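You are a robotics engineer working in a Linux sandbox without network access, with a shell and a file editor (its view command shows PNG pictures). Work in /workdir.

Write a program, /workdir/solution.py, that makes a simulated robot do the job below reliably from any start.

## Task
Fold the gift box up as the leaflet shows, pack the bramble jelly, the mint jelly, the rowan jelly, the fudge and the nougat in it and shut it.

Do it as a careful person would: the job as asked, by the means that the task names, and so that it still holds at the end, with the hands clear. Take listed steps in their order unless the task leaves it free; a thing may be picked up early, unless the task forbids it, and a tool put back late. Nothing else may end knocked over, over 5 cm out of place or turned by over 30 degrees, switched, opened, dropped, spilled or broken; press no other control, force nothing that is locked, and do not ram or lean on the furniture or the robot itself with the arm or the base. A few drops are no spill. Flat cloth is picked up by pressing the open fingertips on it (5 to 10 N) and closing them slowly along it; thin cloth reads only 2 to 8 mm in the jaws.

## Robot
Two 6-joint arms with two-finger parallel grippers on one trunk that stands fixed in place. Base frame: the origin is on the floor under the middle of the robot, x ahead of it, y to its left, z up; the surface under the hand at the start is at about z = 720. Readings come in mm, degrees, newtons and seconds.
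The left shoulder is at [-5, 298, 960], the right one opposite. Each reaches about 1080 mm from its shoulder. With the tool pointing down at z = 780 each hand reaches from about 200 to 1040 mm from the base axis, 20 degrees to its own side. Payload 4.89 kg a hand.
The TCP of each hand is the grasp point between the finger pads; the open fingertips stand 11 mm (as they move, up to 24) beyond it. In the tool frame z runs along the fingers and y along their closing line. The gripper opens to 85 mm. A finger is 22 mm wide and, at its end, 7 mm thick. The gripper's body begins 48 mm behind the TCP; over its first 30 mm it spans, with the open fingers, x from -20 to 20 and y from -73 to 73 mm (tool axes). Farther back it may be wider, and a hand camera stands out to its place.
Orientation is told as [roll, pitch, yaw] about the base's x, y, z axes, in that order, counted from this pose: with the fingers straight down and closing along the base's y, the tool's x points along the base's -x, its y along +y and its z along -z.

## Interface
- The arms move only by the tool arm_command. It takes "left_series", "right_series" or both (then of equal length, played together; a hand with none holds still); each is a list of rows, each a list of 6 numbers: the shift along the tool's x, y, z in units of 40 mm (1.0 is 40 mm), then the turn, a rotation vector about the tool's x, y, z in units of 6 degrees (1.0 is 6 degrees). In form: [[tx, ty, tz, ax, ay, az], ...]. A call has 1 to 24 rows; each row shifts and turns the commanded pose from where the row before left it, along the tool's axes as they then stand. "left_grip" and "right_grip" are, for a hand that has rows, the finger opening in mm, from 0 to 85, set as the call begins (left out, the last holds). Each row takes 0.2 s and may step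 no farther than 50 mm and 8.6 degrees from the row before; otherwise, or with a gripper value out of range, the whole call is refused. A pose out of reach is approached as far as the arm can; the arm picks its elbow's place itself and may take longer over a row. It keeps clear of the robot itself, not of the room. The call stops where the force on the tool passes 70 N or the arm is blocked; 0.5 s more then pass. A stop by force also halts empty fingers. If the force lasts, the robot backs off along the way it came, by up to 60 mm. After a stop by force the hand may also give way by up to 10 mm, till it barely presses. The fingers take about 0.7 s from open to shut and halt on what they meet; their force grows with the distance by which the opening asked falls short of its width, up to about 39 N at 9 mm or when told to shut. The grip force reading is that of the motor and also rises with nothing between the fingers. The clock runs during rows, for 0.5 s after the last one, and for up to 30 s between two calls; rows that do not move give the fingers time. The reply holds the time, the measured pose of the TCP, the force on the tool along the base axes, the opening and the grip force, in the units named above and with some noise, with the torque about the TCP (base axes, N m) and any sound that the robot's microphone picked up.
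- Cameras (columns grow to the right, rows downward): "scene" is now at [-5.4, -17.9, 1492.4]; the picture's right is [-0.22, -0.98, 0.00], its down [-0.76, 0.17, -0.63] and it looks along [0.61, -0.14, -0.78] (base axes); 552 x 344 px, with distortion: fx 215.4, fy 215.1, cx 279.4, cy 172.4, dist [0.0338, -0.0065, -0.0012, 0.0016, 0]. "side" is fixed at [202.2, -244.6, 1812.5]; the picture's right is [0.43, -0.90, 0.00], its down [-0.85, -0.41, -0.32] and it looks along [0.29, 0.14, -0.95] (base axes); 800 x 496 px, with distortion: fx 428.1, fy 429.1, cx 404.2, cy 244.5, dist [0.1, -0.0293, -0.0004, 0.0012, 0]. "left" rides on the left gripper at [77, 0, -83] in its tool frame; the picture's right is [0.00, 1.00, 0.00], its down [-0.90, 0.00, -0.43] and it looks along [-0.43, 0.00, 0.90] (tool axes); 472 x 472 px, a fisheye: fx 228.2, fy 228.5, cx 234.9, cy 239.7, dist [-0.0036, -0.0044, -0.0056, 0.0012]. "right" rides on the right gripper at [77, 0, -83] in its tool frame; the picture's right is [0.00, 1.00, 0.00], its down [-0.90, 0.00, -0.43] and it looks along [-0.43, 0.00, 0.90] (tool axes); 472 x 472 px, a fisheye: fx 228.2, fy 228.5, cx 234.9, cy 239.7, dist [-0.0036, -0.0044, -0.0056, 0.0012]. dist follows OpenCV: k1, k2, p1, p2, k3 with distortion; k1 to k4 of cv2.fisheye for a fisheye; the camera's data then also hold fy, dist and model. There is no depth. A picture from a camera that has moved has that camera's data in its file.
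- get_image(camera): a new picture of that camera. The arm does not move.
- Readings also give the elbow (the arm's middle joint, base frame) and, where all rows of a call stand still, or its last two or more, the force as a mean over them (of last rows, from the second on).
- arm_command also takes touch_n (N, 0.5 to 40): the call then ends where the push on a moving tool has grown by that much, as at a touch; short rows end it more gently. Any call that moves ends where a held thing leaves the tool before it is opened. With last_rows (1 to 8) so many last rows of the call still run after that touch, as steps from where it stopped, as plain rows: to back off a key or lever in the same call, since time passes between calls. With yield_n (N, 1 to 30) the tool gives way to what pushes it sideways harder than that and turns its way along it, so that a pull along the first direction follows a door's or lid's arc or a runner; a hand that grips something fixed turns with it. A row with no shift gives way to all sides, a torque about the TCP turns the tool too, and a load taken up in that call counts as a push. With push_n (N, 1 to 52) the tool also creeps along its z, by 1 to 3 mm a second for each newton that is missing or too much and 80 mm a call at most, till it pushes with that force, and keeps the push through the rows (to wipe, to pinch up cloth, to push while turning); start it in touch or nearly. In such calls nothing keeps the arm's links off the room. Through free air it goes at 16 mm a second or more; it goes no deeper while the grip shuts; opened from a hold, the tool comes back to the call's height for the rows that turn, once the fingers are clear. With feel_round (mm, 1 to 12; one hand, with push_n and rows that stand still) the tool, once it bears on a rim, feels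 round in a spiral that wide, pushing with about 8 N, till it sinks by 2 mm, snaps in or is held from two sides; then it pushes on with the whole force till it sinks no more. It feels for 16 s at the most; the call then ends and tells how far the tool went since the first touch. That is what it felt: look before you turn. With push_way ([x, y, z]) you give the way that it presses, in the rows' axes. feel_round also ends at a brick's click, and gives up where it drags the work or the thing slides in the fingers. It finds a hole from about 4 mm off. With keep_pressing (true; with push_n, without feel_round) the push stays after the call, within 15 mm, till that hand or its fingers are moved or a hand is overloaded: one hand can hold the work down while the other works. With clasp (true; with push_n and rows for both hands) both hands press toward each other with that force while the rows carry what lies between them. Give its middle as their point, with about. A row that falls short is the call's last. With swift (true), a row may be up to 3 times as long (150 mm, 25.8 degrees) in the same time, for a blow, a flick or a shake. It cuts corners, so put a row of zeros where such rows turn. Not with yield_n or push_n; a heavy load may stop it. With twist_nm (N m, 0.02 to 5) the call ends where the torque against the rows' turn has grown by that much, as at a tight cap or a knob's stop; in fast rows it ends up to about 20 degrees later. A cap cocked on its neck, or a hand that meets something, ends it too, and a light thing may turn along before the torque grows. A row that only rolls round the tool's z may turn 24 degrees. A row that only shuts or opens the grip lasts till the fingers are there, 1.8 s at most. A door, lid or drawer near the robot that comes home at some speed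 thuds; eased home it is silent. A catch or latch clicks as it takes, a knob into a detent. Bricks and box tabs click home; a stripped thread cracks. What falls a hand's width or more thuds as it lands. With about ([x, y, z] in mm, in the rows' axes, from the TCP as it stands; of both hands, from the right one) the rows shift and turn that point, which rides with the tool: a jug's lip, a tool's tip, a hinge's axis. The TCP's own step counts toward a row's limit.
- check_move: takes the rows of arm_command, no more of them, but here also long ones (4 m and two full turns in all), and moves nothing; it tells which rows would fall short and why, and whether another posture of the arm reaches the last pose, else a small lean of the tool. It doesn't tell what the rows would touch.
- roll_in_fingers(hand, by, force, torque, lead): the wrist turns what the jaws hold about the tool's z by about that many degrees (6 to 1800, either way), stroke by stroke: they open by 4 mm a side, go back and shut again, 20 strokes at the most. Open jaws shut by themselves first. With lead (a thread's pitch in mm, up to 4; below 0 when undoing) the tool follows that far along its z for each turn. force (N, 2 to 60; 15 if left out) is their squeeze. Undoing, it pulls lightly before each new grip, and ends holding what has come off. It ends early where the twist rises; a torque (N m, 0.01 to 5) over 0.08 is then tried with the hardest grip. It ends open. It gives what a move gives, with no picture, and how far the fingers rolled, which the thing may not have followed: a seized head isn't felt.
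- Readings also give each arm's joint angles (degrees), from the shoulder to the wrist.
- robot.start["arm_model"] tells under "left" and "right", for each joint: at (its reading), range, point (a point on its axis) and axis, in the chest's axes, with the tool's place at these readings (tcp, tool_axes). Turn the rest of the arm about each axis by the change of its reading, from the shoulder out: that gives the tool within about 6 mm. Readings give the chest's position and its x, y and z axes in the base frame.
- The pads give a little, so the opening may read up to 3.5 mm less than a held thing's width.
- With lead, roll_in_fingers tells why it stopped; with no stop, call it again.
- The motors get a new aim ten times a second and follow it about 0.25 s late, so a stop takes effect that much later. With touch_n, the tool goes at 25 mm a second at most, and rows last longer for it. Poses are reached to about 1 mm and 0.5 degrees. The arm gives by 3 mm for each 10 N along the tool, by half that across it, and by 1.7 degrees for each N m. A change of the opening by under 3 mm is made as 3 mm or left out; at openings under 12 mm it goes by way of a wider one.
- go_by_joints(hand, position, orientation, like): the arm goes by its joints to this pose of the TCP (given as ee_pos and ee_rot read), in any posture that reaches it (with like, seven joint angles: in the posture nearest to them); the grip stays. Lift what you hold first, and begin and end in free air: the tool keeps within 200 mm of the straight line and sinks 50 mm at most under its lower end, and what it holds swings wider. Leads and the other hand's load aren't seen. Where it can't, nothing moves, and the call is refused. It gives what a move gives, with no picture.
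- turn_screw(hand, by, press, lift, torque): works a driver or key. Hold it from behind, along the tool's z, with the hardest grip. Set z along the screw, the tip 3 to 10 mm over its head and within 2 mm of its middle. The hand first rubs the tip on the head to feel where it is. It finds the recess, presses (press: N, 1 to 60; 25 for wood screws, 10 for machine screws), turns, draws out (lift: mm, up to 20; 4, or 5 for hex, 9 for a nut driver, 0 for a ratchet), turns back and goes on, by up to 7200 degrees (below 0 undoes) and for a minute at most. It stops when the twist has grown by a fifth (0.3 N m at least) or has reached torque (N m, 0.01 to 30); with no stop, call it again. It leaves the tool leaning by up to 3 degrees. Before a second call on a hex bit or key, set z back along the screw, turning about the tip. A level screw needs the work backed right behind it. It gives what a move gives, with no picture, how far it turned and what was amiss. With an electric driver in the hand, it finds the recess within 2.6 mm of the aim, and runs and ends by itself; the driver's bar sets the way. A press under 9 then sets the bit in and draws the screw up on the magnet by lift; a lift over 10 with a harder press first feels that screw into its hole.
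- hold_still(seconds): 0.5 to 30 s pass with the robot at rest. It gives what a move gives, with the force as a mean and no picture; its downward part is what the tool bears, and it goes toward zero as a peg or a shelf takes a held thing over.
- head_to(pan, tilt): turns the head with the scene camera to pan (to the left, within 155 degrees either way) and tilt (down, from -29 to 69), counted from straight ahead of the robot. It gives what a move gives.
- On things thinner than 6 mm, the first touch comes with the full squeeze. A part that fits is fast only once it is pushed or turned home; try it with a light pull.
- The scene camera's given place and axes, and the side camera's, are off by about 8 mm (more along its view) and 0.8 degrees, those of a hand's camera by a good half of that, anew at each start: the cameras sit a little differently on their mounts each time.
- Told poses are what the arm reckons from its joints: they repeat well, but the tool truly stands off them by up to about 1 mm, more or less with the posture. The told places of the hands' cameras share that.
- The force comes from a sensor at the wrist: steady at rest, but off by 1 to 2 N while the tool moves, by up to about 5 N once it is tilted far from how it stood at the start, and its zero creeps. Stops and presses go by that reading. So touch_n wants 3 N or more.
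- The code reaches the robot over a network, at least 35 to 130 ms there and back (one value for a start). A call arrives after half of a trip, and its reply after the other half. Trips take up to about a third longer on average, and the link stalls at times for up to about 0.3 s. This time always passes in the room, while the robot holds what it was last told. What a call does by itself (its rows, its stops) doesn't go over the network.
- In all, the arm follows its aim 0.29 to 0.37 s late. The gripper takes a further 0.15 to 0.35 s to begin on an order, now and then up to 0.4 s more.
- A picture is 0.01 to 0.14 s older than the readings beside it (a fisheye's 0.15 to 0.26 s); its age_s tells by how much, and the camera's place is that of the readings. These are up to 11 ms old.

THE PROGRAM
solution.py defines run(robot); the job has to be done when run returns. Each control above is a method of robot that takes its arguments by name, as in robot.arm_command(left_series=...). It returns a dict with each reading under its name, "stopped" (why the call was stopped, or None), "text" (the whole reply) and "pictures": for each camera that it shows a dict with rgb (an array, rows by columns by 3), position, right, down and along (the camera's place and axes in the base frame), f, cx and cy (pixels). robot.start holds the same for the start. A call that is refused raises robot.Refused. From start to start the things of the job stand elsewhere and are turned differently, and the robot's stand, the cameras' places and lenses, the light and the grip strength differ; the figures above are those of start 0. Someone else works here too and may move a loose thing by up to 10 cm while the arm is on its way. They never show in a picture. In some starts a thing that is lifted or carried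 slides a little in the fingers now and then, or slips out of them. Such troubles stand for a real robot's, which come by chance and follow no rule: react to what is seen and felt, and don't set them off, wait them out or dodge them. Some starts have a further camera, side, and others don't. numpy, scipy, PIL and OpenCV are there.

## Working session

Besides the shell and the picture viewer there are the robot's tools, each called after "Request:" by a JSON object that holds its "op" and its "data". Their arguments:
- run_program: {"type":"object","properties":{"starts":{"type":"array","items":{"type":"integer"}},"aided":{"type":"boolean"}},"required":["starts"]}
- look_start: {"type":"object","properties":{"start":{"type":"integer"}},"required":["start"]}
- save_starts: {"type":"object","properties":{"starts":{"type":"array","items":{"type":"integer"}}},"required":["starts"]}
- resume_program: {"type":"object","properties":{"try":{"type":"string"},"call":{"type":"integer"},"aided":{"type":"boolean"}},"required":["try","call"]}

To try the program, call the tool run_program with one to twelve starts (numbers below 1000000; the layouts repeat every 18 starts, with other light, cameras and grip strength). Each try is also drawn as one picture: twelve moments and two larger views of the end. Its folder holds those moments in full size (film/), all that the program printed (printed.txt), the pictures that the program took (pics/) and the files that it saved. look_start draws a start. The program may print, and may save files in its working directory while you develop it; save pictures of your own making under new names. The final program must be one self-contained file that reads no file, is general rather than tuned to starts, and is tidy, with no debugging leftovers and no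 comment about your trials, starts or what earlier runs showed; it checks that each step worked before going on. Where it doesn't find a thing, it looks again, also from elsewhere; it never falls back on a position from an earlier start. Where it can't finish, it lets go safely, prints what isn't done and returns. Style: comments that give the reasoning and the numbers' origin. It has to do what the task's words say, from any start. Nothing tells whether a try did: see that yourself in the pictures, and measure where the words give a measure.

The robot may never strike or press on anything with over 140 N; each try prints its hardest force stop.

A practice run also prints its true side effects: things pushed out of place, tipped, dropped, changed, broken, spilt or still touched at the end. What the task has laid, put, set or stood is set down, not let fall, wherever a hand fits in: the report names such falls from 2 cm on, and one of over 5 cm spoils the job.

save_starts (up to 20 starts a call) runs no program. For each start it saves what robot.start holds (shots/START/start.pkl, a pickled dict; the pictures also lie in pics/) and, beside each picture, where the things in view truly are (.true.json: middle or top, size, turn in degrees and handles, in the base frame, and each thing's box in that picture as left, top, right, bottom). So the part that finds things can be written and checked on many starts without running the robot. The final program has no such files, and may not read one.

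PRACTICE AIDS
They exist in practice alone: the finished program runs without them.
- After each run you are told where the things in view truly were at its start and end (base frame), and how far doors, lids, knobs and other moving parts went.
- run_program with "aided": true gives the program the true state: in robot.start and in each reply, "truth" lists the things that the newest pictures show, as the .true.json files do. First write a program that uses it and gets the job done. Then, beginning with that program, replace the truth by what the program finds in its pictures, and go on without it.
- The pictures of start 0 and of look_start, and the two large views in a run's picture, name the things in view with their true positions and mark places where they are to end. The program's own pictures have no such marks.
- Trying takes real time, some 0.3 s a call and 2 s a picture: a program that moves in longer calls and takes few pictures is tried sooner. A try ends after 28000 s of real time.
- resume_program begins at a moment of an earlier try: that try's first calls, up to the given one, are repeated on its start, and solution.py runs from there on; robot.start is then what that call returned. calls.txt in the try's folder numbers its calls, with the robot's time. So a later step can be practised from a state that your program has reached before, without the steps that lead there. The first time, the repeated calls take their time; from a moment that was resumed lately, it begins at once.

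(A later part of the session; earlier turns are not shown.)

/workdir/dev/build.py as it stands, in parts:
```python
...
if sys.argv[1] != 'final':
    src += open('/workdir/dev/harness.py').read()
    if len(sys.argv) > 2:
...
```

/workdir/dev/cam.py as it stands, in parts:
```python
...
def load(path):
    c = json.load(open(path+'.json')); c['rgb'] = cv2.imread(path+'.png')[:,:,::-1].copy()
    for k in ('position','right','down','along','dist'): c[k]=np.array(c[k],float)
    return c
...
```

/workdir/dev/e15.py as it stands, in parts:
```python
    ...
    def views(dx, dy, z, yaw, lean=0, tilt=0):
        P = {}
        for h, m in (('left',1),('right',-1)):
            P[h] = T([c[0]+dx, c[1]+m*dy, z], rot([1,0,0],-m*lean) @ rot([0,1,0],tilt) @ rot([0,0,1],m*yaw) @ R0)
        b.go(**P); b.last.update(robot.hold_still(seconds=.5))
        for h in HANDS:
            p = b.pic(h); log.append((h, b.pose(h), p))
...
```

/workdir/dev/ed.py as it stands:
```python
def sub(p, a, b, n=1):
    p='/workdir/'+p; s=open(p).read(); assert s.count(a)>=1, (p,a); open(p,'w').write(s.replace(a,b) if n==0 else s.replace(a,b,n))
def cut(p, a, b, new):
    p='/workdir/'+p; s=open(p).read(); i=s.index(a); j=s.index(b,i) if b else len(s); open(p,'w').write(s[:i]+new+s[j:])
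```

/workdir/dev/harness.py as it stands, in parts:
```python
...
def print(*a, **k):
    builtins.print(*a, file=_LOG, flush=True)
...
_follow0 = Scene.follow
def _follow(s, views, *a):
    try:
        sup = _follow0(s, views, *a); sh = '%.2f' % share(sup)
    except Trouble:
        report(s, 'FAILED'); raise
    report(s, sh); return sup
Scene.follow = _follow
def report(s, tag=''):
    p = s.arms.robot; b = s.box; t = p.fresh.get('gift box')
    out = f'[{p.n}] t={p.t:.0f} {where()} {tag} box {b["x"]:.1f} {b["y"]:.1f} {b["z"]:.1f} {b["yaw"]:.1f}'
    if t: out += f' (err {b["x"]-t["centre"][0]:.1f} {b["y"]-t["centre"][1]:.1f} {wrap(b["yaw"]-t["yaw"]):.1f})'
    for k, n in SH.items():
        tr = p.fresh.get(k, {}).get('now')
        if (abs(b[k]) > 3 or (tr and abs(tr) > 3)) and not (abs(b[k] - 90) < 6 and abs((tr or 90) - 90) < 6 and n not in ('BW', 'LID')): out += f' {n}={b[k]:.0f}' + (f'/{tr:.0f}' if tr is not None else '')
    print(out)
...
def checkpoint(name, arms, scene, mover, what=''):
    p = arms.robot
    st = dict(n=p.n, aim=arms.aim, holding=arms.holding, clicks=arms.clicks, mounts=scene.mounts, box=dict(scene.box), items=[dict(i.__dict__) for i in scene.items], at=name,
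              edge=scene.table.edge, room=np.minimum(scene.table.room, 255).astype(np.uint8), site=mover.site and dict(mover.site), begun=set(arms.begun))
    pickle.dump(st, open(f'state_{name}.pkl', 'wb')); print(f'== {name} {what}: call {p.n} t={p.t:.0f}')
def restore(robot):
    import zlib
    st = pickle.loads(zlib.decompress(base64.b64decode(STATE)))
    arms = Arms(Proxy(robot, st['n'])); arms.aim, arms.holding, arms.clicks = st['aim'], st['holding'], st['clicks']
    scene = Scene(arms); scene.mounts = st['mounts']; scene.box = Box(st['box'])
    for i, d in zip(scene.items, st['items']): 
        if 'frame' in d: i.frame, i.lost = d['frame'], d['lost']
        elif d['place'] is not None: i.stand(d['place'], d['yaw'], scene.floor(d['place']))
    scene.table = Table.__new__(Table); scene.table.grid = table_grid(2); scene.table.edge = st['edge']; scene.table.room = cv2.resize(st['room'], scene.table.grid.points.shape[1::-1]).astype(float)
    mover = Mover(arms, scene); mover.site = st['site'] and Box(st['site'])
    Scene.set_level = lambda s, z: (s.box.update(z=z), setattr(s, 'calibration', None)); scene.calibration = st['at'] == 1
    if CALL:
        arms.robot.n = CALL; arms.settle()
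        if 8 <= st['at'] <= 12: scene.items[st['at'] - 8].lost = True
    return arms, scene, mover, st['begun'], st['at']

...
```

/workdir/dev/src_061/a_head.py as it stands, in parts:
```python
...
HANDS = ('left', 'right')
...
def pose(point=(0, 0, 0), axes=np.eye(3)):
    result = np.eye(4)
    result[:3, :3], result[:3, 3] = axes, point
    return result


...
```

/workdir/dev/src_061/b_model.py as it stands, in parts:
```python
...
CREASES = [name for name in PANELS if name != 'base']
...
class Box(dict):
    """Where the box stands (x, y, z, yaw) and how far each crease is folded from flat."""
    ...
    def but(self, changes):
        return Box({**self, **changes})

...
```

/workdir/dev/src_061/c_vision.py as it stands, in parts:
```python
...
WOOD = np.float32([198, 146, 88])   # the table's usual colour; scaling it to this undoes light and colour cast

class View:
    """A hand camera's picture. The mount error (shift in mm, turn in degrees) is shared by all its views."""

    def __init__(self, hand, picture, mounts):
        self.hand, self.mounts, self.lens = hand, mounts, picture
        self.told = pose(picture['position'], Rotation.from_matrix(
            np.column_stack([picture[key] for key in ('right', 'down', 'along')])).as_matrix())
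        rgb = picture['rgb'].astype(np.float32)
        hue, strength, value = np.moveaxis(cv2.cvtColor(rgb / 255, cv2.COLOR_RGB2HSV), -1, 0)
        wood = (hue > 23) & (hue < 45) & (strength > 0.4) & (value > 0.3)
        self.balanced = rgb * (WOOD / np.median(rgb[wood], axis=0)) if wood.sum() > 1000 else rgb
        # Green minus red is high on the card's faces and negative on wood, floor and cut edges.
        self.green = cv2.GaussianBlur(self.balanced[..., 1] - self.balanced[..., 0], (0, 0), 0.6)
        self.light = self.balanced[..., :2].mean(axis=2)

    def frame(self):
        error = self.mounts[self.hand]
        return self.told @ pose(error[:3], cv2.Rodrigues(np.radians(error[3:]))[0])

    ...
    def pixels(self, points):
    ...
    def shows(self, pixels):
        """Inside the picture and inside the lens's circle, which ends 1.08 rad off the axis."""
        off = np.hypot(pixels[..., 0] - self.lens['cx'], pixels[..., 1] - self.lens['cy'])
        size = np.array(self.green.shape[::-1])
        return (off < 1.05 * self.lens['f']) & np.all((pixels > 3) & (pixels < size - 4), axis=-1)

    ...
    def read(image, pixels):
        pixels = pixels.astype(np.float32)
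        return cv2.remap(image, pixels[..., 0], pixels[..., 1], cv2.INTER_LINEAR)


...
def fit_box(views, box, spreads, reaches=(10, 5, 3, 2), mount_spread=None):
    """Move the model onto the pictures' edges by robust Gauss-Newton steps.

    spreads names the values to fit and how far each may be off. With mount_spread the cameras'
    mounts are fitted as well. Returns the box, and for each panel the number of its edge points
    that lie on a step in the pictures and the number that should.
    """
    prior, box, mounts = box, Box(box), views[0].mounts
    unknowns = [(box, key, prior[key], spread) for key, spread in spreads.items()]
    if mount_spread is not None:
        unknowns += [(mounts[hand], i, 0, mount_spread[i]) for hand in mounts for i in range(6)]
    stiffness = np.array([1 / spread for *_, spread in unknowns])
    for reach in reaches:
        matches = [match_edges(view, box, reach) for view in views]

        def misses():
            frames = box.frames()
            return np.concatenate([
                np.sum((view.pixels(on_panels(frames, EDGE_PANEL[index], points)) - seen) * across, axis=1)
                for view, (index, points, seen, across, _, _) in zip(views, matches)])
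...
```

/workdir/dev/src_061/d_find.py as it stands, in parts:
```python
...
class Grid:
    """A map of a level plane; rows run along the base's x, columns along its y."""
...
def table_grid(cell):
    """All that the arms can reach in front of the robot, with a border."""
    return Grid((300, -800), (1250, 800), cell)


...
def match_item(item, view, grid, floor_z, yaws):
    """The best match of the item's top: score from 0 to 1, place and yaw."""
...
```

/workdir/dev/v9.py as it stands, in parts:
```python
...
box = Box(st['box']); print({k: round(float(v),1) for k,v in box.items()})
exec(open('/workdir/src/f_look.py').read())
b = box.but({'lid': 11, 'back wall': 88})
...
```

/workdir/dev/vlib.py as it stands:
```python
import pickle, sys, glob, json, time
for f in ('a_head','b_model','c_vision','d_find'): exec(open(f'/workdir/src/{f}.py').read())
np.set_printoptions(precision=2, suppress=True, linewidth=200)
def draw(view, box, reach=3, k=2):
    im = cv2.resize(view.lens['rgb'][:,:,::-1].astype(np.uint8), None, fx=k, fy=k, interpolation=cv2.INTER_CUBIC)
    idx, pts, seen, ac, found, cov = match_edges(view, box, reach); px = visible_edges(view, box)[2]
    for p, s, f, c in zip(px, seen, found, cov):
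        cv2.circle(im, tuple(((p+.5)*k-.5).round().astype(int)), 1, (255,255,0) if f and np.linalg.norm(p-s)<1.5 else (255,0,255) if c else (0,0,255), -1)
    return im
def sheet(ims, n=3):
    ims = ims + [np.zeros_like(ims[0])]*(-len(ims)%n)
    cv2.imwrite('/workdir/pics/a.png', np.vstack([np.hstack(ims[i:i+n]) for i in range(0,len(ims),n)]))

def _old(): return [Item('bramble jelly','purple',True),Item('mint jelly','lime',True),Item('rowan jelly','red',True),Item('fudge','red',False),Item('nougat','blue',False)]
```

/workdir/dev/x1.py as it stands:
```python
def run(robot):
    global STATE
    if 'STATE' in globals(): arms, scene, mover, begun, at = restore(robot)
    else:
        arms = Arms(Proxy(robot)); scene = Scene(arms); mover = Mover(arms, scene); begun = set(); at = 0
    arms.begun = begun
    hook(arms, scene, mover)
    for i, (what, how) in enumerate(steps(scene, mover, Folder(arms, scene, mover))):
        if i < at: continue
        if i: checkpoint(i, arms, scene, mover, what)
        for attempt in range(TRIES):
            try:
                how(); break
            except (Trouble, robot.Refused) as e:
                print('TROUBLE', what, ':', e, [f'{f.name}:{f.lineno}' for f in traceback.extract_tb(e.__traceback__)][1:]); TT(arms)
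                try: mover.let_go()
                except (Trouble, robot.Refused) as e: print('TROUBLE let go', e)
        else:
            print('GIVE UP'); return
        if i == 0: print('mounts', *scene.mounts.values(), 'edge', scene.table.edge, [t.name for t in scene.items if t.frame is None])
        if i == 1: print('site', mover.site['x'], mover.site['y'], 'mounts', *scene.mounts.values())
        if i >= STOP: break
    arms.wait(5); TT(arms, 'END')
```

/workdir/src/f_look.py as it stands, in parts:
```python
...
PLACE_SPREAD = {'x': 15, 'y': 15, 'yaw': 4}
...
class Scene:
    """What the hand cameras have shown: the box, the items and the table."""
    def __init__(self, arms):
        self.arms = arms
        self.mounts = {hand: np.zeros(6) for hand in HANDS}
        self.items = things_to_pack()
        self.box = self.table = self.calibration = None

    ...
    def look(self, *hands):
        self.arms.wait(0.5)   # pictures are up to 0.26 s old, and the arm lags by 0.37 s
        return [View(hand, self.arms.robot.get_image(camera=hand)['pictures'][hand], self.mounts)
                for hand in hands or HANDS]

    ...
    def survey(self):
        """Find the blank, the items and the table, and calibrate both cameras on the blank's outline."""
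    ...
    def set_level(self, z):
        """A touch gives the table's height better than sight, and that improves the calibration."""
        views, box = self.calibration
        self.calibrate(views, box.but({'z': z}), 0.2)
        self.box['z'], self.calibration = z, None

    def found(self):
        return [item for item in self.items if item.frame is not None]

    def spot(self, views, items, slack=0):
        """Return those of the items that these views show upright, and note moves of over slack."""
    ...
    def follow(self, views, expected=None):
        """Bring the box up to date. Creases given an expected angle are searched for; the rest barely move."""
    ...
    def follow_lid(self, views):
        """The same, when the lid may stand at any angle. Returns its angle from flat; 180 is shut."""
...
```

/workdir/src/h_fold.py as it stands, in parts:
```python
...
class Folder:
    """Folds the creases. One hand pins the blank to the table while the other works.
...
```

Request:
{"op": "save_starts", "data": {"starts": [260,261,262,263,264,265,266,267,268,269,270,271,272,273,274,275,276,277,278,279]}}

```text
shots/260: start.pkl, pics/000_scene.true.json, pics/000_right.true.json, pics/000_left.true.json, pics/000_side.true.json
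shots/261: start.pkl, pics/000_scene.true.json, pics/000_right.true.json, pics/000_left.true.json, pics/000_side.true.json
shots/262: start.pkl, pics/000_scene.true.json, pics/000_right.true.json, pics/000_left.true.json, pics/000_side.true.json
shots/263: start.pkl, pics/000_scene.true.json, pics/000_right.true.json, pics/000_left.true.json, pics/000_side.true.json
shots/264: start.pkl, pics/000_scene.true.json, pics/000_right.true.json, pics/000_left.true.json, pics/000_side.true.json
shots/265: start.pkl, pics/000_scene.true.json, pics/000_right.true.json, pics/000_left.true.json, pics/000_side.true.json
shots/266: start.pkl, pics/000_scene.true.json, pics/000_right.true.json, pics/000_left.true.json, pics/000_side.true.json
shots/267: start.pkl, pics/000_scene.true.json, pics/000_right.true.json, pics/000_left.true.json, pics/000_side.true.json
shots/268: start.pkl, pics/000_scene.true.json, pics/000_right.true.json, pics/000_left.true.json, pics/000_side.true.json
shots/269: start.pkl, pics/000_scene.true.json, pics/000_right.true.json, pics/000_left.true.json, pics/000_side.true.json
shots/270: start.pkl, pics/000_scene.true.json, pics/000_right.true.json, pics/000_left.true.json, pics/000_side.true.json
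shots/271: start.pkl, pics/000_scene.true.json, pics/000_right.true.json, pics/000_left.true.json, pics/000_side.true.json
shots/272: start.pkl, pics/000_scene.true.json, pics/000_right.true.json, pics/000_left.true.json, pics/000_side.true.json
shots/273: start.pkl, pics/000_scene.true.json, pics/000_right.true.json, pics/000_left.true.json, pics/000_side.true.json
shots/274: start.pkl, pics/000_scene.true.json, pics/000_right.true.json, pics/000_left.true.json, pics/000_side.true.json
shots/275: start.pkl, pics/000_scene.true.json, pics/000_right.true.json, pics/000_left.true.json, pics/000_side.true.json
shots/276: start.pkl, pics/000_scene.true.json, pics/000_right.true.json, pics/000_left.true.json, pics/000_side.true.json
shots/277: start.pkl, pics/000_scene.true.json, pics/000_right.true.json, pics/000_left.true.json, pics/000_side.true.json
shots/278: start.pkl, pics/000_scene.true.json, pics/000_right.true.json, pics/000_left.true.json, pics/000_side.true.json
shots/279: start.pkl, pics/000_scene.true.json, pics/000_right.true.json, pics/000_left.true.json, pics/000_side.true.json
```

Request:
{"op": "save_starts", "data": {"starts": [280,281,282,283,284,285,286,287,288,289,290,291,292,293,294,295,296,297,298,299]}}

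```text
shots/280: start.pkl, pics/000_scene.true.json, pics/000_right.true.json, pics/000_left.true.json, pics/000_side.true.json
shots/281: start.pkl, pics/000_scene.true.json, pics/000_right.true.json, pics/000_left.true.json, pics/000_side.true.json
shots/282: start.pkl, pics/000_scene.true.json, pics/000_right.true.json, pics/000_left.true.json, pics/000_side.true.json
shots/283: start.pkl, pics/000_scene.true.json, pics/000_right.true.json, pics/000_left.true.json, pics/000_side.true.json
shots/284: start.pkl, pics/000_scene.true.json, pics/000_right.true.json, pics/000_left.true.json, pics/000_side.true.json
shots/285: start.pkl, pics/000_scene.true.json, pics/000_right.true.json, pics/000_left.true.json, pics/000_side.true.json
shots/286: start.pkl, pics/000_scene.true.json, pics/000_right.true.json, pics/000_left.true.json, pics/000_side.true.json
shots/287: start.pkl, pics/000_scene.true.json, pics/000_right.true.json, pics/000_left.true.json, pics/000_side.true.json
shots/288: start.pkl, pics/000_scene.true.json, pics/000_right.true.json, pics/000_left.true.json, pics/000_side.true.json
shots/289: start.pkl, pics/000_scene.true.json, pics/000_right.true.json, pics/000_left.true.json, pics/000_side.true.json
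shots/290: start.pkl, pics/000_scene.true.json, pics/000_right.true.json, pics/000_left.true.json, pics/000_side.true.json
shots/291: start.pkl, pics/000_scene.true.json, pics/000_right.true.json, pics/000_left.true.json, pics/000_side.true.json
shots/292: start.pkl, pics/000_scene.true.json, pics/000_right.true.json, pics/000_left.true.json, pics/000_side.true.json
shots/293: start.pkl, pics/000_scene.true.json, pics/000_right.true.json, pics/000_left.true.json, pics/000_side.true.json
shots/294: start.pkl, pics/000_scene.true.json, pics/000_right.true.json, pics/000_left.true.json, pics/000_side.true.json
shots/295: start.pkl, pics/000_scene.true.json, pics/000_right.true.json, pics/000_left.true.json, pics/000_side.true.json
shots/296: start.pkl, pics/000_scene.true.json, pics/000_right.true.json, pics/000_left.true.json, pics/000_side.true.json
shots/297: start.pkl, pics/000_scene.true.json, pics/000_right.true.json, pics/000_left.true.json, pics/000_side.true.json
shots/298: start.pkl, pics/000_scene.true.json, pics/000_right.true.json, pics/000_left.true.json, pics/000_side.true.json
shots/299: start.pkl, pics/000_scene.true.json, pics/000_right.true.json, pics/000_left.true.json, pics/000_side.true.json
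```

```bash
cd /workdir && ls shots | wc -l && cat > dev/sheet2.py <<'EOF'
import sys, cv2, numpy as np
S=88; ims=[]
for n in range(int(sys.argv[1]),int(sys.argv[2])):
    for h in ('left','right'):
        im=cv2.resize(cv2.imread(f'/workdir/shots/{n}/pics/000_{h}.png'),(S,S),interpolation=cv2.INTER_AREA); cv2.putText(im,f'{n}{h[0]}',(2,10),0,.35,(0,255,255),1); ims.append(im)
while len(ims)%16: ims.append(np.zeros_like(ims[0]))
cv2.imwrite('/workdir/pics/a.png',np.vstack([np.hstack(ims[i:i+16]) for i in range(0,len(ims),16)]))
EOF
python3 dev/sheet2.py 220 300
```

```text
118
```

View /workdir/pics/a.png

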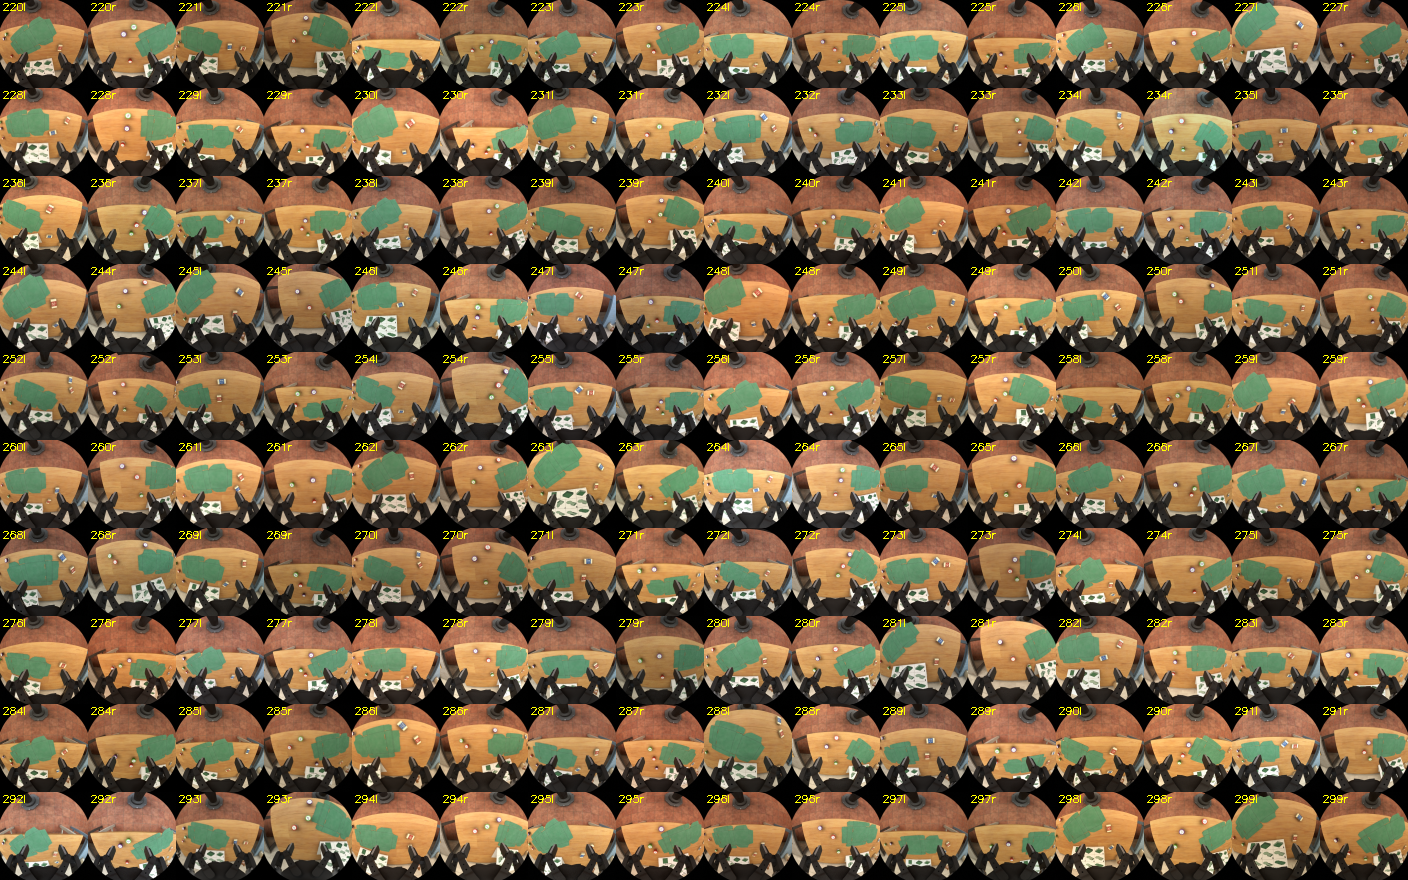

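```bash
cd /workdir && cat dev/cam.py | head -30; cat > dev/v16.py <<'EOF'
exec(open('/workdir/dev/v10.py').read())
import os
np.set_printoptions(precision=2,suppress=True,linewidth=200)
M={h:np.zeros(6) for h in HANDS}
rows=[]
for n in list(range(18))+list(range(200,300)):
    for hand in HANDS:
        p=cam.load(f'/workdir/shots/{n}/pics/000_{hand}'); v=View(hand,p,M)
        g=Grid((600,-500),(900,500),4); px=v.pixels(np.dstack([g.points,np.full(g.points.shape[:2],720)]))
        c=v.read(p['rgb'].astype(np.float32),px)[v.shows(px)]
        c=c[c[:,0]>=np.percentile(c[:,0],40)]
        w=np.median(c[c[:,0]/c[:,2].clip(1)>=np.percentile(c[:,0]/c[:,2].clip(1),30)],axis=0)
        h,s,val=cv2.cvtColor((w/255).reshape(1,1,3),cv2.COLOR_RGB2HSV)[0,0]
        gray=cv2.cvtColor(p['rgb'],cv2.COLOR_RGB2GRAY).astype(np.float32)
        noise=np.median(np.abs(gray-cv2.GaussianBlur(gray,(0,0),1))[100:300,100:370])
        gx=np.hypot(cv2.Sobel(gray,-1,1,0),cv2.Sobel(gray,-1,0,1)); g2=cv2.GaussianBlur(gray,(0,0),2); gx2=np.hypot(cv2.Sobel(g2,-1,1,0),cv2.Sobel(g2,-1,0,1))
        rows.append((n,hand=='right',*w,h,s,val,noise,np.percentile(gx,99)/np.percentile(gx2,99)))
r=np.array(rows)
for k,name in ((5,'hue'),(6,'sat'),(7,'val'),(8,'noise'),(9,'sharp')):
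    o=np.argsort(r[:,k]); print(name,'median %.2f'%np.median(r[:,k]),'low',[f'{int(r[i,0])}{"lr"[int(r[i,1])]}:{r[i,k]:.2f}' for i in o[:6]],'high',[f'{int(r[i,0])}{"lr"[int(r[i,1])]}:{r[i,k]:.2f}' for i in o[-6:]])
EOF
python3 dev/v16.py
```

```text
import numpy as np, cv2, json
def load(path):
    c = json.load(open(path+'.json')); c['rgb'] = cv2.imread(path+'.png')[:,:,::-1].copy()
    for k in ('position','right','down','along','dist'): c[k]=np.array(c[k],float)
    return c
def project(c, P):
    P = np.asarray(P,float); d = P - c['position']
    x,y,z = d@c['right'], d@c['down'], d@c['along']; k=c['dist']
    if c['model']=='fisheye':
        r = np.hypot(x,y); t = np.arctan2(r,z); t2=t*t
        s = t*(1+t2*(k[0]+t2*(k[1]+t2*(k[2]+t2*k[3]))))/np.maximum(r,1e-9); u,v = x*s,y*s
    else:
        x,y = x/z,y/z; r2=x*x+y*y; s=1+r2*(k[0]+r2*(k[1]+r2*k[4]))
        u = x*s+2*k[2]*x*y+k[3]*(r2+2*x*x); v=y*s+k[2]*(r2+2*y*y)+2*k[3]*x*y
    return np.stack([c['cx']+c['f']*u, c['cy']+c['fy']*v],-1)
hue median 30.86 low ['248l:27.25', '241r:27.89', '287r:27.97', '262r:28.10', '262l:28.13', '278l:28.17'] high ['13l:34.33', '225l:34.36', '236r:34.81', '202l:34.85', '222r:35.28', '234r:39.57']
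sat median 0.58 low ['234r:0.49', '292r:0.51', '225l:0.51', '292l:0.52', '247r:0.52', '254r:0.53'] high ['208r:0.64', '208l:0.65', '241r:0.65', '286l:0.65', '276r:0.65', '298l:0.65']
val median 0.75 low ['270r:0.57', '221r:0.57', '269r:0.59', '273r:0.59', '11l:0.60', '209l:0.61'] high ['222l:0.90', '264l:0.90', '294r:0.91', '202r:0.94', '230r:0.94', '217l:1.00']
noise median 0.96 low ['214l:0.54', '293l:0.55', '286l:0.55', '273r:0.56', '209r:0.57', '242l:0.57'] high ['205r:1.42', '203l:1.49', '250l:1.52', '291l:1.54', '208l:1.54', '231r:1.62']
sharp median 2.01 low ['286l:1.64', '279r:1.64', '263r:1.68', '202r:1.69', '293l:1.69', '252l:1.69'] high ['298l:2.38', '290l:2.39', '11l:2.40', '219l:2.42', '8l:2.43', '246l:2.45']
```

```bash
cd /workdir && cat > /tmp/e.py <<'EOF'
import sys; sys.path.insert(0,'/workdir/dev')
from ed import *
cut('src/c_vision.py', "class View:", "        # Green minus red is high", '''class Camera:
    """What is learnt about a hand camera: its mount's error (shift in mm, turn in degrees) and its colour cast."""

    def __init__(self):
        self.error, self.gain = np.zeros(6), None

    def balance(self, rgb):
        """The picture scaled so that the wood in it has its usual colour."""
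        if self.gain is None:
            # A cast can shift the wood's hue by 10 degrees, but it stays the yellowest thing in a view from above.
            yellow = rgb @ (1, 1, -2)
            self.gain = WOOD / np.median(rgb[yellow >= np.percentile(yellow, 90)], axis=0)
        rgb = np.float32(rgb * self.gain)
        # Exposure follows the scene, so each picture is adjusted once more.
        hue, strength, value = np.moveaxis(cv2.cvtColor(rgb / 255, cv2.COLOR_RGB2HSV), -1, 0)
        wood = (hue > 23) & (hue < 45) & (strength > 0.4) & (value > 0.3)
        return rgb * (WOOD / np.median(rgb[wood], axis=0)) if wood.sum() > 1000 else rgb


class View:
    """A hand camera's picture."""

    def __init__(self, camera, picture):
        self.camera, self.lens = camera, picture
        self.told = pose(picture['position'], Rotation.from_matrix(
            np.column_stack([picture[key] for key in ('right', 'down', 'along')])).as_matrix())
        self.balanced = camera.balance(picture['rgb'].astype(np.float32))
''')
sub('src/c_vision.py', "        error = self.mounts[self.hand]\n", "        error = self.camera.error\n")
sub('src/c_vision.py', "    prior, box, mounts = box, Box(box), views[0].mounts\n", "    prior, box = box, Box(box)\n")
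sub('src/c_vision.py', "        unknowns += [(mounts[hand], i, 0, mount_spread[i]) for hand in mounts for i in range(6)]\n",
 "        cameras = dict.fromkeys(view.camera for view in views)\n        unknowns += [(camera.error, i, 0, spread) for camera in cameras for i, spread in enumerate(mount_spread)]\n")
sub('src/f_look.py', "        self.mounts = {hand: np.zeros(6) for hand in HANDS}\n", "        self.cameras = {hand: Camera() for hand in HANDS}\n")
sub('src/f_look.py', "View(hand, self.arms.robot.get_image(camera=hand)['pictures'][hand], self.mounts)", "View(self.cameras[hand], self.arms.robot.get_image(camera=hand)['pictures'][hand])")
# dev tools
sub('dev/harness.py', "mounts=scene.mounts,", "mounts={h: c.error for h, c in scene.cameras.items()}, gains={h: c.gain for h, c in scene.cameras.items()},")
sub('dev/harness.py', "scene.mounts = st['mounts']; scene.box = Box(st['box'])", "scene.box = Box(st['box'])\n    for h, c in scene.cameras.items(): c.error, c.gain = st['mounts'][h], st.get('gains', {}).get(h, np.ones(3))")
sub('dev/harness.py', """        sup = _follow0(s, views, *a); sh = '%.2f' % share(sup)""", """        SHARES.clear(); _follow0(s, views, *a); sh = '/'.join('%.2f' % x for x in SHARES)""")
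sub('dev/harness.py', "report(s, 'FAILED'); raise", "report(s, 'FAILED ' + '/'.join('%.2f' % x for x in SHARES)); raise")
sub('dev/harness.py', "    report(s, sh); return sup\n", "    report(s, sh)\nSHARES = []\n_share0 = share\ndef share(sup):\n    SHARES.append(_share0(sup)); return SHARES[-1]\n")
sub('dev/x1.py', "*scene.mounts.values()", "*[c.error for c in scene.cameras.values()]", 0)
EOF
python3 /tmp/e.py; grep -n "mounts\|\.hand\b" src/*.py
cat > dev/v20.py <<'EOF'
# offline tools for runs without checkpoints
import sys,glob,os,time; sys.path.insert(0,'/workdir/dev'); import cam
exec(''.join(open(f).read() for f in sorted(glob.glob('/workdir/src/*.py'))))
np.set_printoptions(precision=2,suppress=True,linewidth=200)
def files(run): return [f[:-4] for f in sorted(glob.glob(f'/workdir/runs/{run}/pics/*.png'), key=lambda f:int(os.path.basename(f).split('_')[0])) if not os.path.basename(f).startswith('000')]
def show(b): return ' '.join(f'{k[:1]+k.split()[-1][:3] if " " in k else k}={v:.1f}' for k,v in b.items() if abs(v)>.5)
class Replay:
    def __init__(s, run, old=False, tint=None):
        s.fs=files(run); s.tint=tint; s.scene=sc=Scene(None); q=list(s.fs)
        if old:
            for c in sc.cameras.values(): c.gain=np.ones(3)
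        sc.look=lambda *h: [s.view(q.pop(0)) for _ in h or HANDS]
        class A:
            move=lift_both=lambda *a,**k: None
        sc.arms=A(); sc.survey()
    def view(s,f):
        p=cam.load(f)
        if s.tint: p['rgb']=s.tint(p['rgb'],f.split('_')[-1])
        return View(s.scene.cameras[f.split('_')[-1]],p)
    def V(s,*ns): return [s.view([f for f in s.fs if int(os.path.basename(f).split('_')[0])==n][0]) for n in ns]
EOF
cat > dev/v21.py <<'EOF'
exec(open('/workdir/dev/v20.py').read())
S=[]; _s=share
def share(x): S.append(round(_s(x),2)); return _s(x)
ims=[]
for old in (True,False):
    r=Replay('061_start116',old); sc=r.scene
    print('old' if old else 'new',show(sc.box),[c.error for c in sc.cameras.values()],[c.gain for c in sc.cameras.values()],S,[(i.name[:3],i.place) for i in sc.found()],sc.table.edge)
    sc.set_level(720.3)
    mint=sc.items[1]
    for n in (428,502,544,584,619,654):
        v=r.V(n)[0]; s,p,y=match_item(mint,v,table_grid(3),721.5,[0]); s,p,y=match_item(mint,v,Grid(p-60,p+60,1),721.5,[0]) if p is not None else (0,0,0); print('  mint',n,round(s,2),p)
    for ns in ((783,784),(811,812),(840,841),(869,870),(898,899)):
        sc.box=Box(x=724,y=-121,z=720.3,yaw=-7).but({**{n:90 for n in CREASES if n not in('lid','back wall')},'flap':80,'left back ear':85,'right back ear':85}); S.clear()
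        try: t=sc.follow_lid(r.V(*ns))
        except Trouble: t=None
        print('  lid',ns,t,S,*[round(sc.box[k],1) for k in ('x','y','yaw','back wall','lid')])
    ims.append(np.hstack([cv2.resize(r.V(n)[0].balanced,(280,280)) for n in (5,58,428,619,784)]))
cv2.imwrite('/workdir/pics/a.png',np.vstack(ims).clip(0,255)[...,::-1].astype(np.uint8))
EOF
python3 dev/v21.py
```

```text
src/c_vision.py:138:    mounts are fitted as well. Returns the box, and for each panel the number of its edge points
old x=680.7 y=-119.3 z=719.7 yaw=3.7 [array([ 0.54, -2.86, -4.1 , -0.23, -0.02,  0.08]), array([ 4.86, -0.21,  7.97, -0.49, -0.01, -0.08])] [array([1., 1., 1.]), array([1., 1., 1.])] [np.float64(0.75)] [('bra', array([ 603., -516.])), ('min', array([ 883., -342.])), ('row', array([ 690., -399.])), ('fud', array([914., 262.])), ('nou', array([752., 340.]))] 524.0
  mint 428 0.11 [ 888. -341.]
  mint 502 0.66 [ 887. -339.]
  mint 544 0.41 [ 883. -342.]
  mint 584 0.34 [ 884. -339.]
  mint 619 0 0
  mint 654 0.74 [ 887. -342.]
  lid (783, 784) 101.08060739874628 [np.float64(0.35), np.float64(0.37)] 710.9 -123.0 0.3 88.4 12.6
  lid (811, 812) None [np.float64(0.15), np.float64(0.21)] 723.2 -124.7 -1.6 89.3 19.9
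  lid (840, 841) None [np.float64(0.22), np.float64(0.26)] 724.2 -124.0 -3.3 89.7 20.4
  lid (869, 870) None [np.float64(0.23), np.float64(0.19)] 724.5 -124.0 -4.9 89.3 20.0
  lid (898, 899) 109.10400748446023 [np.float64(0.43), np.float64(0.41)] 723.8 -122.5 -6.6 90.9 18.2
new x=680.7 y=-119.3 z=719.9 yaw=3.7 [array([ 0.49, -2.65, -4.31, -0.2 , -0.  ,  0.06]), array([ 4.91, -0.29,  7.96, -0.51,  0.01, -0.07])] [array([0.97, 0.94, 0.92], dtype=float32), array([0.78, 1.07, 1.29], dtype=float32)] [np.float64(0.43), np.float64(0.41), np.float64(0.74)] [('bra', array([ 602., -515.])), ('min', array([ 882., -339.])), ('row', array([ 690., -399.])), ('fud', array([914., 262.])), ('nou', array([752., 340.]))] 524.0
  mint 428 0.82 [ 887. -340.]
  mint 502 0.86 [ 887. -339.]
  mint 544 0.51 [ 882. -342.]
  mint 584 0.5 [ 883. -338.]
  mint 619 0.78 [ 887. -339.]
  mint 654 0.86 [ 887. -342.]
  lid (783, 784) 101.05972918060131 [np.float64(0.56)] 711.2 -122.4 0.2 89.0 12.0
  lid (811, 812) 109.46244232740754 [np.float64(0.38), np.float64(0.4)] 714.6 -122.5 -1.5 90.9 18.6
  lid (840, 841) 109.77751670958789 [np.float64(0.4), np.float64(0.43)] 718.4 -122.8 -3.3 90.8 18.9
  lid (869, 870) 109.37843709470843 [np.float64(0.42), np.float64(0.41)] 721.1 -122.2 -4.9 90.8 18.5
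  lid (898, 899) 109.1408477829888 [np.float64(0.44), np.float64(0.44)] 724.0 -122.0 -6.6 91.4 17.7
```

View /workdir/pics/a.png

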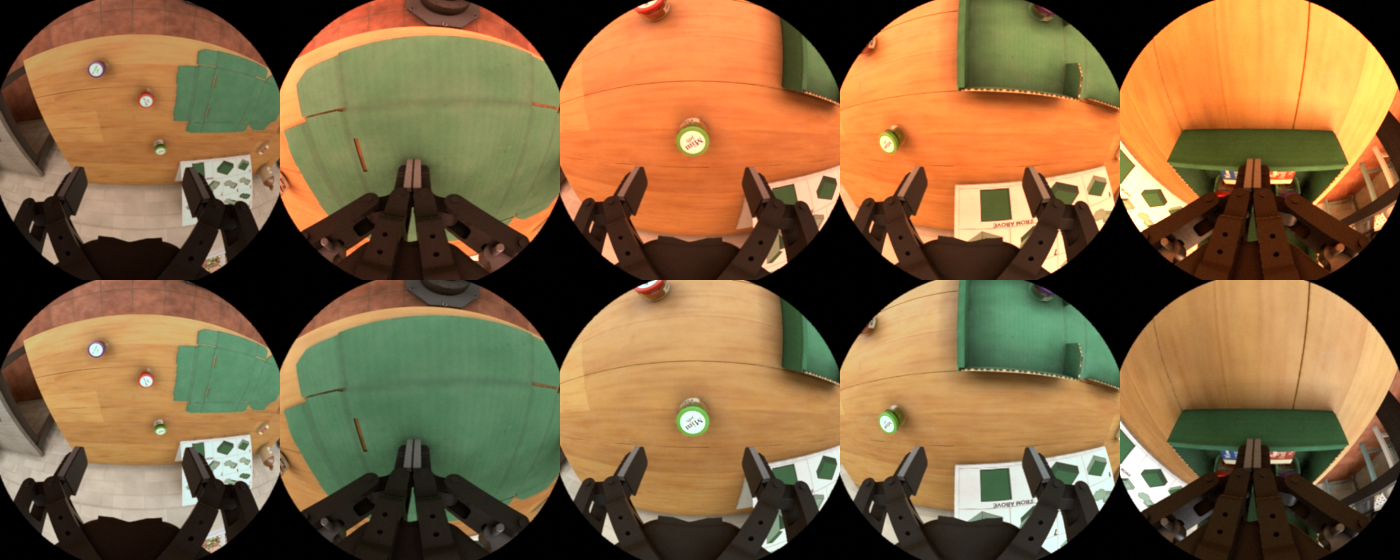

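```bash
cd /workdir && cat > dev/v22.py <<'EOF'
exec(open('/workdir/dev/v20.py').read())
from multiprocessing import Pool
S=[]; _s=share
def share(x): S.append(round(float(_s(x)),2)); return _s(x)
END={110:(714,-64,-2),111:(711,-126,0),112:(738,-104,0),113:(659,-83,-1),114:(742,-103,0),115:(737,-108,0),117:(735,-105,0),118:(668,-83,0),119:(613,-38,1),116:(711,-122,0)}
def one(n):
    r=Replay(f'061_start{n}'); sc=r.scene; sc.set_level(720.3); x,y,yaw=END[n]
    fs=r.fs if n!=116 else [f for f in r.fs if int(os.path.basename(f).split('_')[0])<=784]+r.fs[-3:]
    sc.box=Box(x=x,y=y,z=720.3,yaw=yaw).but({**{n:90 for n in CREASES if n not in('lid','back wall')},'flap':80,'left back ear':85,'right back ear':85,'back wall':3,'lid':-1}); S.clear()
    over=[r.view(f) for f in fs[-9:-7]]
    sc.follow(over,{k:sc.box[k] for k in Folder.ON_LID}); a=list(S); seen=sc.spot(over,sc.items); S.clear()
    up=[r.view(f) for f in fs[-5:-3]]
    t=sc.follow_lid(up); _,sup=fit_box(up,sc.box,PLACE_SPREAD,(2,))
    print(n,a,len(seen),'lid up',round(t),S,{k:v for k,v in sup.items() if v[1]>3},flush=True)
    return np.hstack([cv2.resize(v.balanced,(280,280)) for v in over[1:]])
with Pool(4) as p: ims=p.map(one,sorted(END))
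cv2.imwrite('/workdir/pics/a.png',np.vstack([np.hstack(ims[:5]),np.hstack(ims[5:])]).clip(0,255)[...,::-1].astype(np.uint8))
EOF
nproc; OMP_NUM_THREADS=1 python3 dev/v22.py
```

```text
2
111 [0.76] 5 lid up 101 [0.71] {'front wall': (39, 45), 'lid': (11, 13), 'flap': (26, 36), 'left side': (16, 17), 'left wing': (11, 22), 'right side': (12, 16), 'right wing': (6, 26)}
112 [0.75] 5 lid up 101 [0.61] {'front wall': (55, 77), 'wall top': (17, 28), 'lid': (3, 5), 'flap': (28, 38), 'left side': (9, 11), 'left front ear': (0, 8), 'left wing': (13, 25), 'right side': (13, 15), 'right front ear': (0, 7), 'right wing': (12, 24)}
113 [0.77] 5 lid up 100 [0.67] {'front wall': (37, 46), 'lid': (5, 9), 'flap': (31, 38), 'left side': (15, 17), 'left wing': (11, 23), 'right side': (14, 16), 'right wing': (2, 23)}
110 [0.77] 5 lid up 101 [0.72] {'base': (0, 9), 'front wall': (35, 45), 'lid': (8, 13), 'flap': (29, 36), 'left side': (13, 15), 'left wing': (13, 24), 'right side': (15, 16), 'right wing': (9, 22)}
114 [0.75] 5 lid up 100 [0.52] {'base': (0, 10), 'front wall': (34, 45), 'lid': (6, 12), 'flap': (27, 36), 'left side': (7, 15), 'left wing': (8, 20), 'right side': (12, 15), 'right wing': (8, 26)}
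115 [0.73] 5 lid up 100 [0.56] {'base': (0, 5), 'front wall': (35, 46), 'lid': (2, 7), 'flap': (26, 38), 'left side': (5, 15), 'left wing': (4, 25), 'right side': (10, 14), 'right wing': (19, 21)}
116 [0.7] 5 lid up 101 [0.57] {'front wall': (39, 72), 'wall top': (23, 28), 'lid': (3, 8), 'flap': (24, 37), 'left side': (13, 18), 'left wing': (9, 26), 'right side': (10, 15), 'right wing': (3, 26)}
117 [0.71] 5 lid up 100 [0.57] {'base': (9, 22), 'front wall': (20, 25), 'lid': (3, 6), 'flap': (32, 37), 'left side': (10, 16), 'left wing': (11, 26), 'right side': (15, 16), 'right wing': (11, 26)}
118 [0.7] 5 lid up 101 [0.55] {'base': (0, 13), 'front wall': (35, 45), 'wall top': (3, 30), 'lid': (7, 12), 'flap': (26, 37), 'left side': (14, 18), 'left wing': (12, 22), 'right side': (11, 16), 'right wing': (9, 21)}
119 [0.74] 5 lid up 100 [0.59] {'front wall': (55, 71), 'wall top': (11, 28), 'lid': (2, 5), 'flap': (29, 36), 'left side': (14, 16), 'left wing': (10, 24), 'right side': (14, 14), 'right wing': (5, 23)}
```

View /workdir/pics/a.png

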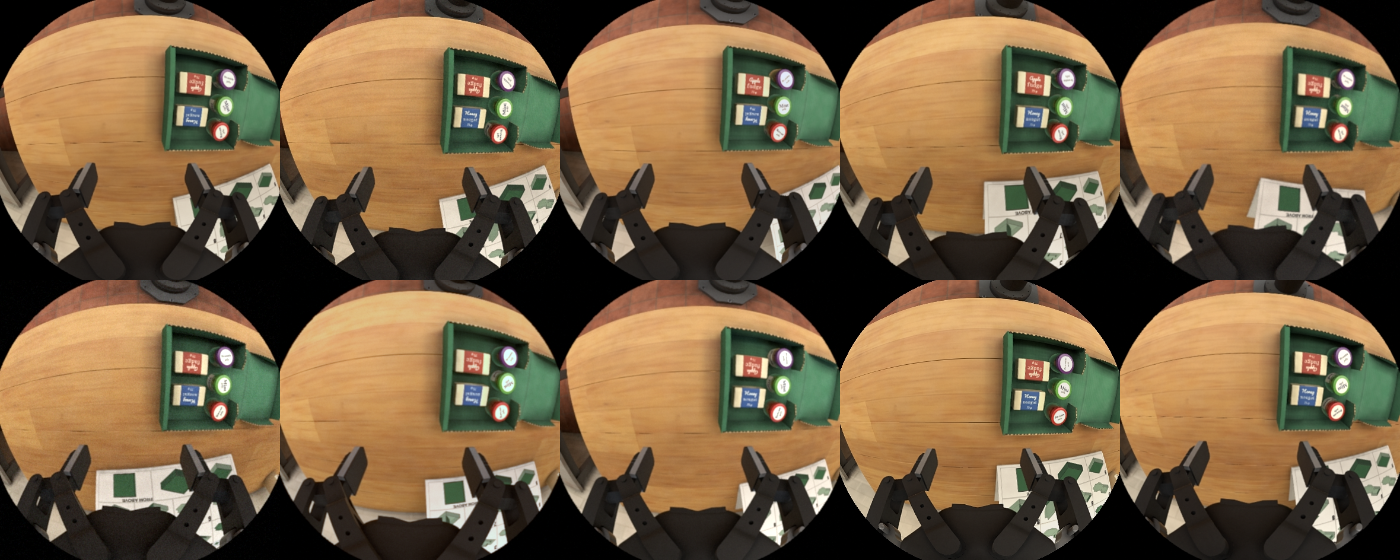

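```bash
cd /workdir && cat > dev/when.py <<'EOF'
import sys,glob,os,json
# list the pictures of a run with time and camera place, to find re-examinations
d='/workdir/runs/'+sys.argv[1]
got=[l.split()[:2] for l in open(d+'/calls.txt') if 'get_image' in l]
fs=[f for f in sorted(glob.glob(d+'/pics/*.json'), key=lambda f:int(os.path.basename(f).split('_')[0])) if not os.path.basename(f).startswith('000') and 'true' not in f]
out=[]
for (c,t),f in zip(got[-len(fs):],fs):
    p=json.load(open(f))['position']
    if int(sys.argv[2])<=float(t)<=int(sys.argv[3]): out.append(f'{os.path.basename(f)[:5]}@{float(t):.0f}({p[0]:.0f},{p[1]:.0f},{p[2]-720:.0f})')
print(' '.join(out))
EOF
python3 dev/when.py 061_start113 40 200; echo; python3 dev/when.py 061_start114 740 930; echo; python3 dev/when.py 061_start117 680 830; echo; python3 dev/when.py 061_start115 180 330
```

```text
041_r@49(578,-319,201) 062_r@76(550,-374,202) 066_l@81(594,139,216) 067_r@81(525,-101,216) 072_l@84(595,139,216) 073_r@84(525,-101,216) 084_l@99(594,139,110) 085_r@99(524,-101,110) 089_l@103(552,126,110) 090_r@103(534,-124,110) 093_l@106(515,108,109) 094_r@106(545,-140,110) 098_l@109(501,101,110) 099_r@109(550,-146,110) 103_l@113(626,122,277) 104_r@114(617,-213,276) 111_l@122(646,336,190) 125_l@140(626,122,277) 126_r@140(617,-213,278) 132_l@147(519,420,352) 133_r@148(518,-418,351) 138_l@154(607,336,223) 141_l@158(688,438,224) 145_l@161(768,336,224) 148_l@165(688,234,223) 154_l@176(649,342,192)

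433_r@748(760,-381,201) 443_l@763(649,401,362) 444_r@763(609,-63,200) 453_r@778(608,-62,204) 458_r@785(569,-378,201) 467_l@800(648,400,362) 468_r@800(664,-61,201) 478_r@815(664,-62,204) 483_r@822(661,-450,200) 496_l@841(520,420,351) 497_r@841(520,-419,351) 502_r@848(623,-428,222) 505_r@851(703,-324,222) 508_r@855(782,-427,222) 511_r@859(703,-529,222) 516_r@869(664,-425,201) 525_l@884(648,400,362) 526_r@884(723,-61,200) 536_r@900(722,-62,204) 541_l@908(751,326,190) 550_l@924(710,-205,190) 551_r@924(648,-400,361)

416_l@701(740,305,227) 417_r@701(663,26,100) 422_l@708(708,98,277) 423_r@708(706,-235,276) 428_r@716(784,-343,202) 441_l@734(521,419,352) 442_r@734(521,-420,352) 446_r@741(743,-343,223) 450_r@745(824,-241,223) 453_r@748(853,-342,224) 456_r@752(824,-445,223) 461_r@762(787,-346,202) 470_l@776(646,400,363) 471_r@776(603,-65,202) 481_r@791(604,-64,205) 486_r@798(702,-418,202) 489_r@801(633,-410,202) 498_l@816(646,400,363) 499_r@816(660,-64,202) 509_r@830(660,-63,205)

134_l@184(660,5,92) 135_r@184(796,-113,233) 140_l@190(705,98,276) 141_r@190(711,-237,277) 145_l@195(705,98,277) 146_r@195(710,-236,277) 153_l@206(660,-0,91) 154_r@206(710,-236,277) 163_l@232(660,0,92) 164_r@232(613,-166,208) 172_l@258(660,0,92) 174_r@258(762,-273,208) 178_l@264(704,97,277) 179_r@264(711,-238,278) 185_l@271(703,99,277) 186_r@271(711,-235,278) 193_l@283(660,1,91) 194_r@284(711,-235,278) 198_l@288(704,98,277) 199_r@289(710,-237,276) 204_l@293(703,99,277) 205_r@293(710,-235,276) 212_l@305(703,99,276) 213_r@305(664,-203,91)
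```

```bash
cd /workdir && python3 - <<'EOF'
import cv2,glob,numpy as np
L=[(113,111),(113,125),(113,138),(114,483),(114,502),(117,428),(117,446),(115,164),(115,178),(115,179),(115,185),(115,186)]
ims=[]
for s,n in L:
    f=glob.glob(f'runs/061_start{s}/pics/{n:03d}_*.png')[0]; im=cv2.resize(cv2.imread(f),(354,354),interpolation=cv2.INTER_AREA); cv2.putText(im,f'{s}:{n}',(2,14),0,.5,(0,255,255),1); ims.append(im)
cv2.imwrite('pics/a.png',np.vstack([np.hstack(ims[i:i+4]) for i in range(0,12,4)]))
EOF
sed -n '/^43[0-9] /p' runs/061_start114/calls.txt | head -0; awk '$2>820 && $2<842' runs/061_start114/calls.txt | tr '\n' ';'; echo; awk '$2>715 && $2<735' runs/061_start117/calls.txt | tr '\n' ';'; echo;  awk '$2>121 && $2<141' runs/061_start113/calls.txt | tr '\n' ';'
```

```text
430 821.2 s arm_command;431 822.4 s hold_still;432 822.5 s get_image;433 824.1 s arm_command;434 826.8 s arm_command;435 828.7 s arm_command;436 829.8 s hold_still;437 830.9 s hold_still;438 832.8 s arm_command;439 835.1 s arm_command;440 836.0 s arm_command;441 836.9 s arm_command;442 837.8 s arm_command;443 839.5 s arm_command;444 840.6 s hold_still;445 840.8 s get_image;446 840.9 s get_image;
377 715.3 s arm_command;378 716.3 s hold_still;379 716.4 s get_image;380 718.0 s arm_command;381 720.7 s arm_command;382 722.4 s arm_command;383 723.5 s hold_still;384 724.5 s hold_still;385 726.1 s arm_command;386 728.2 s arm_command;387 729.1 s arm_command;388 730.0 s arm_command;389 730.9 s arm_command;390 733.2 s arm_command;391 734.3 s hold_still;392 734.3 s get_image;393 734.4 s get_image;
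90 121.1 s arm_command;91 122.1 s hold_still;92 122.2 s get_image;93 124.4 s arm_command;94 126.4 s arm_command;95 128.8 s arm_command;96 129.8 s hold_still;97 130.9 s hold_still;98 132.3 s arm_command;99 134.7 s arm_command;100 135.8 s arm_command;101 136.9 s arm_command;102 138.9 s arm_command;103 140.0 s hold_still;104 140.1 s get_image;105 140.2 s get_image;
```

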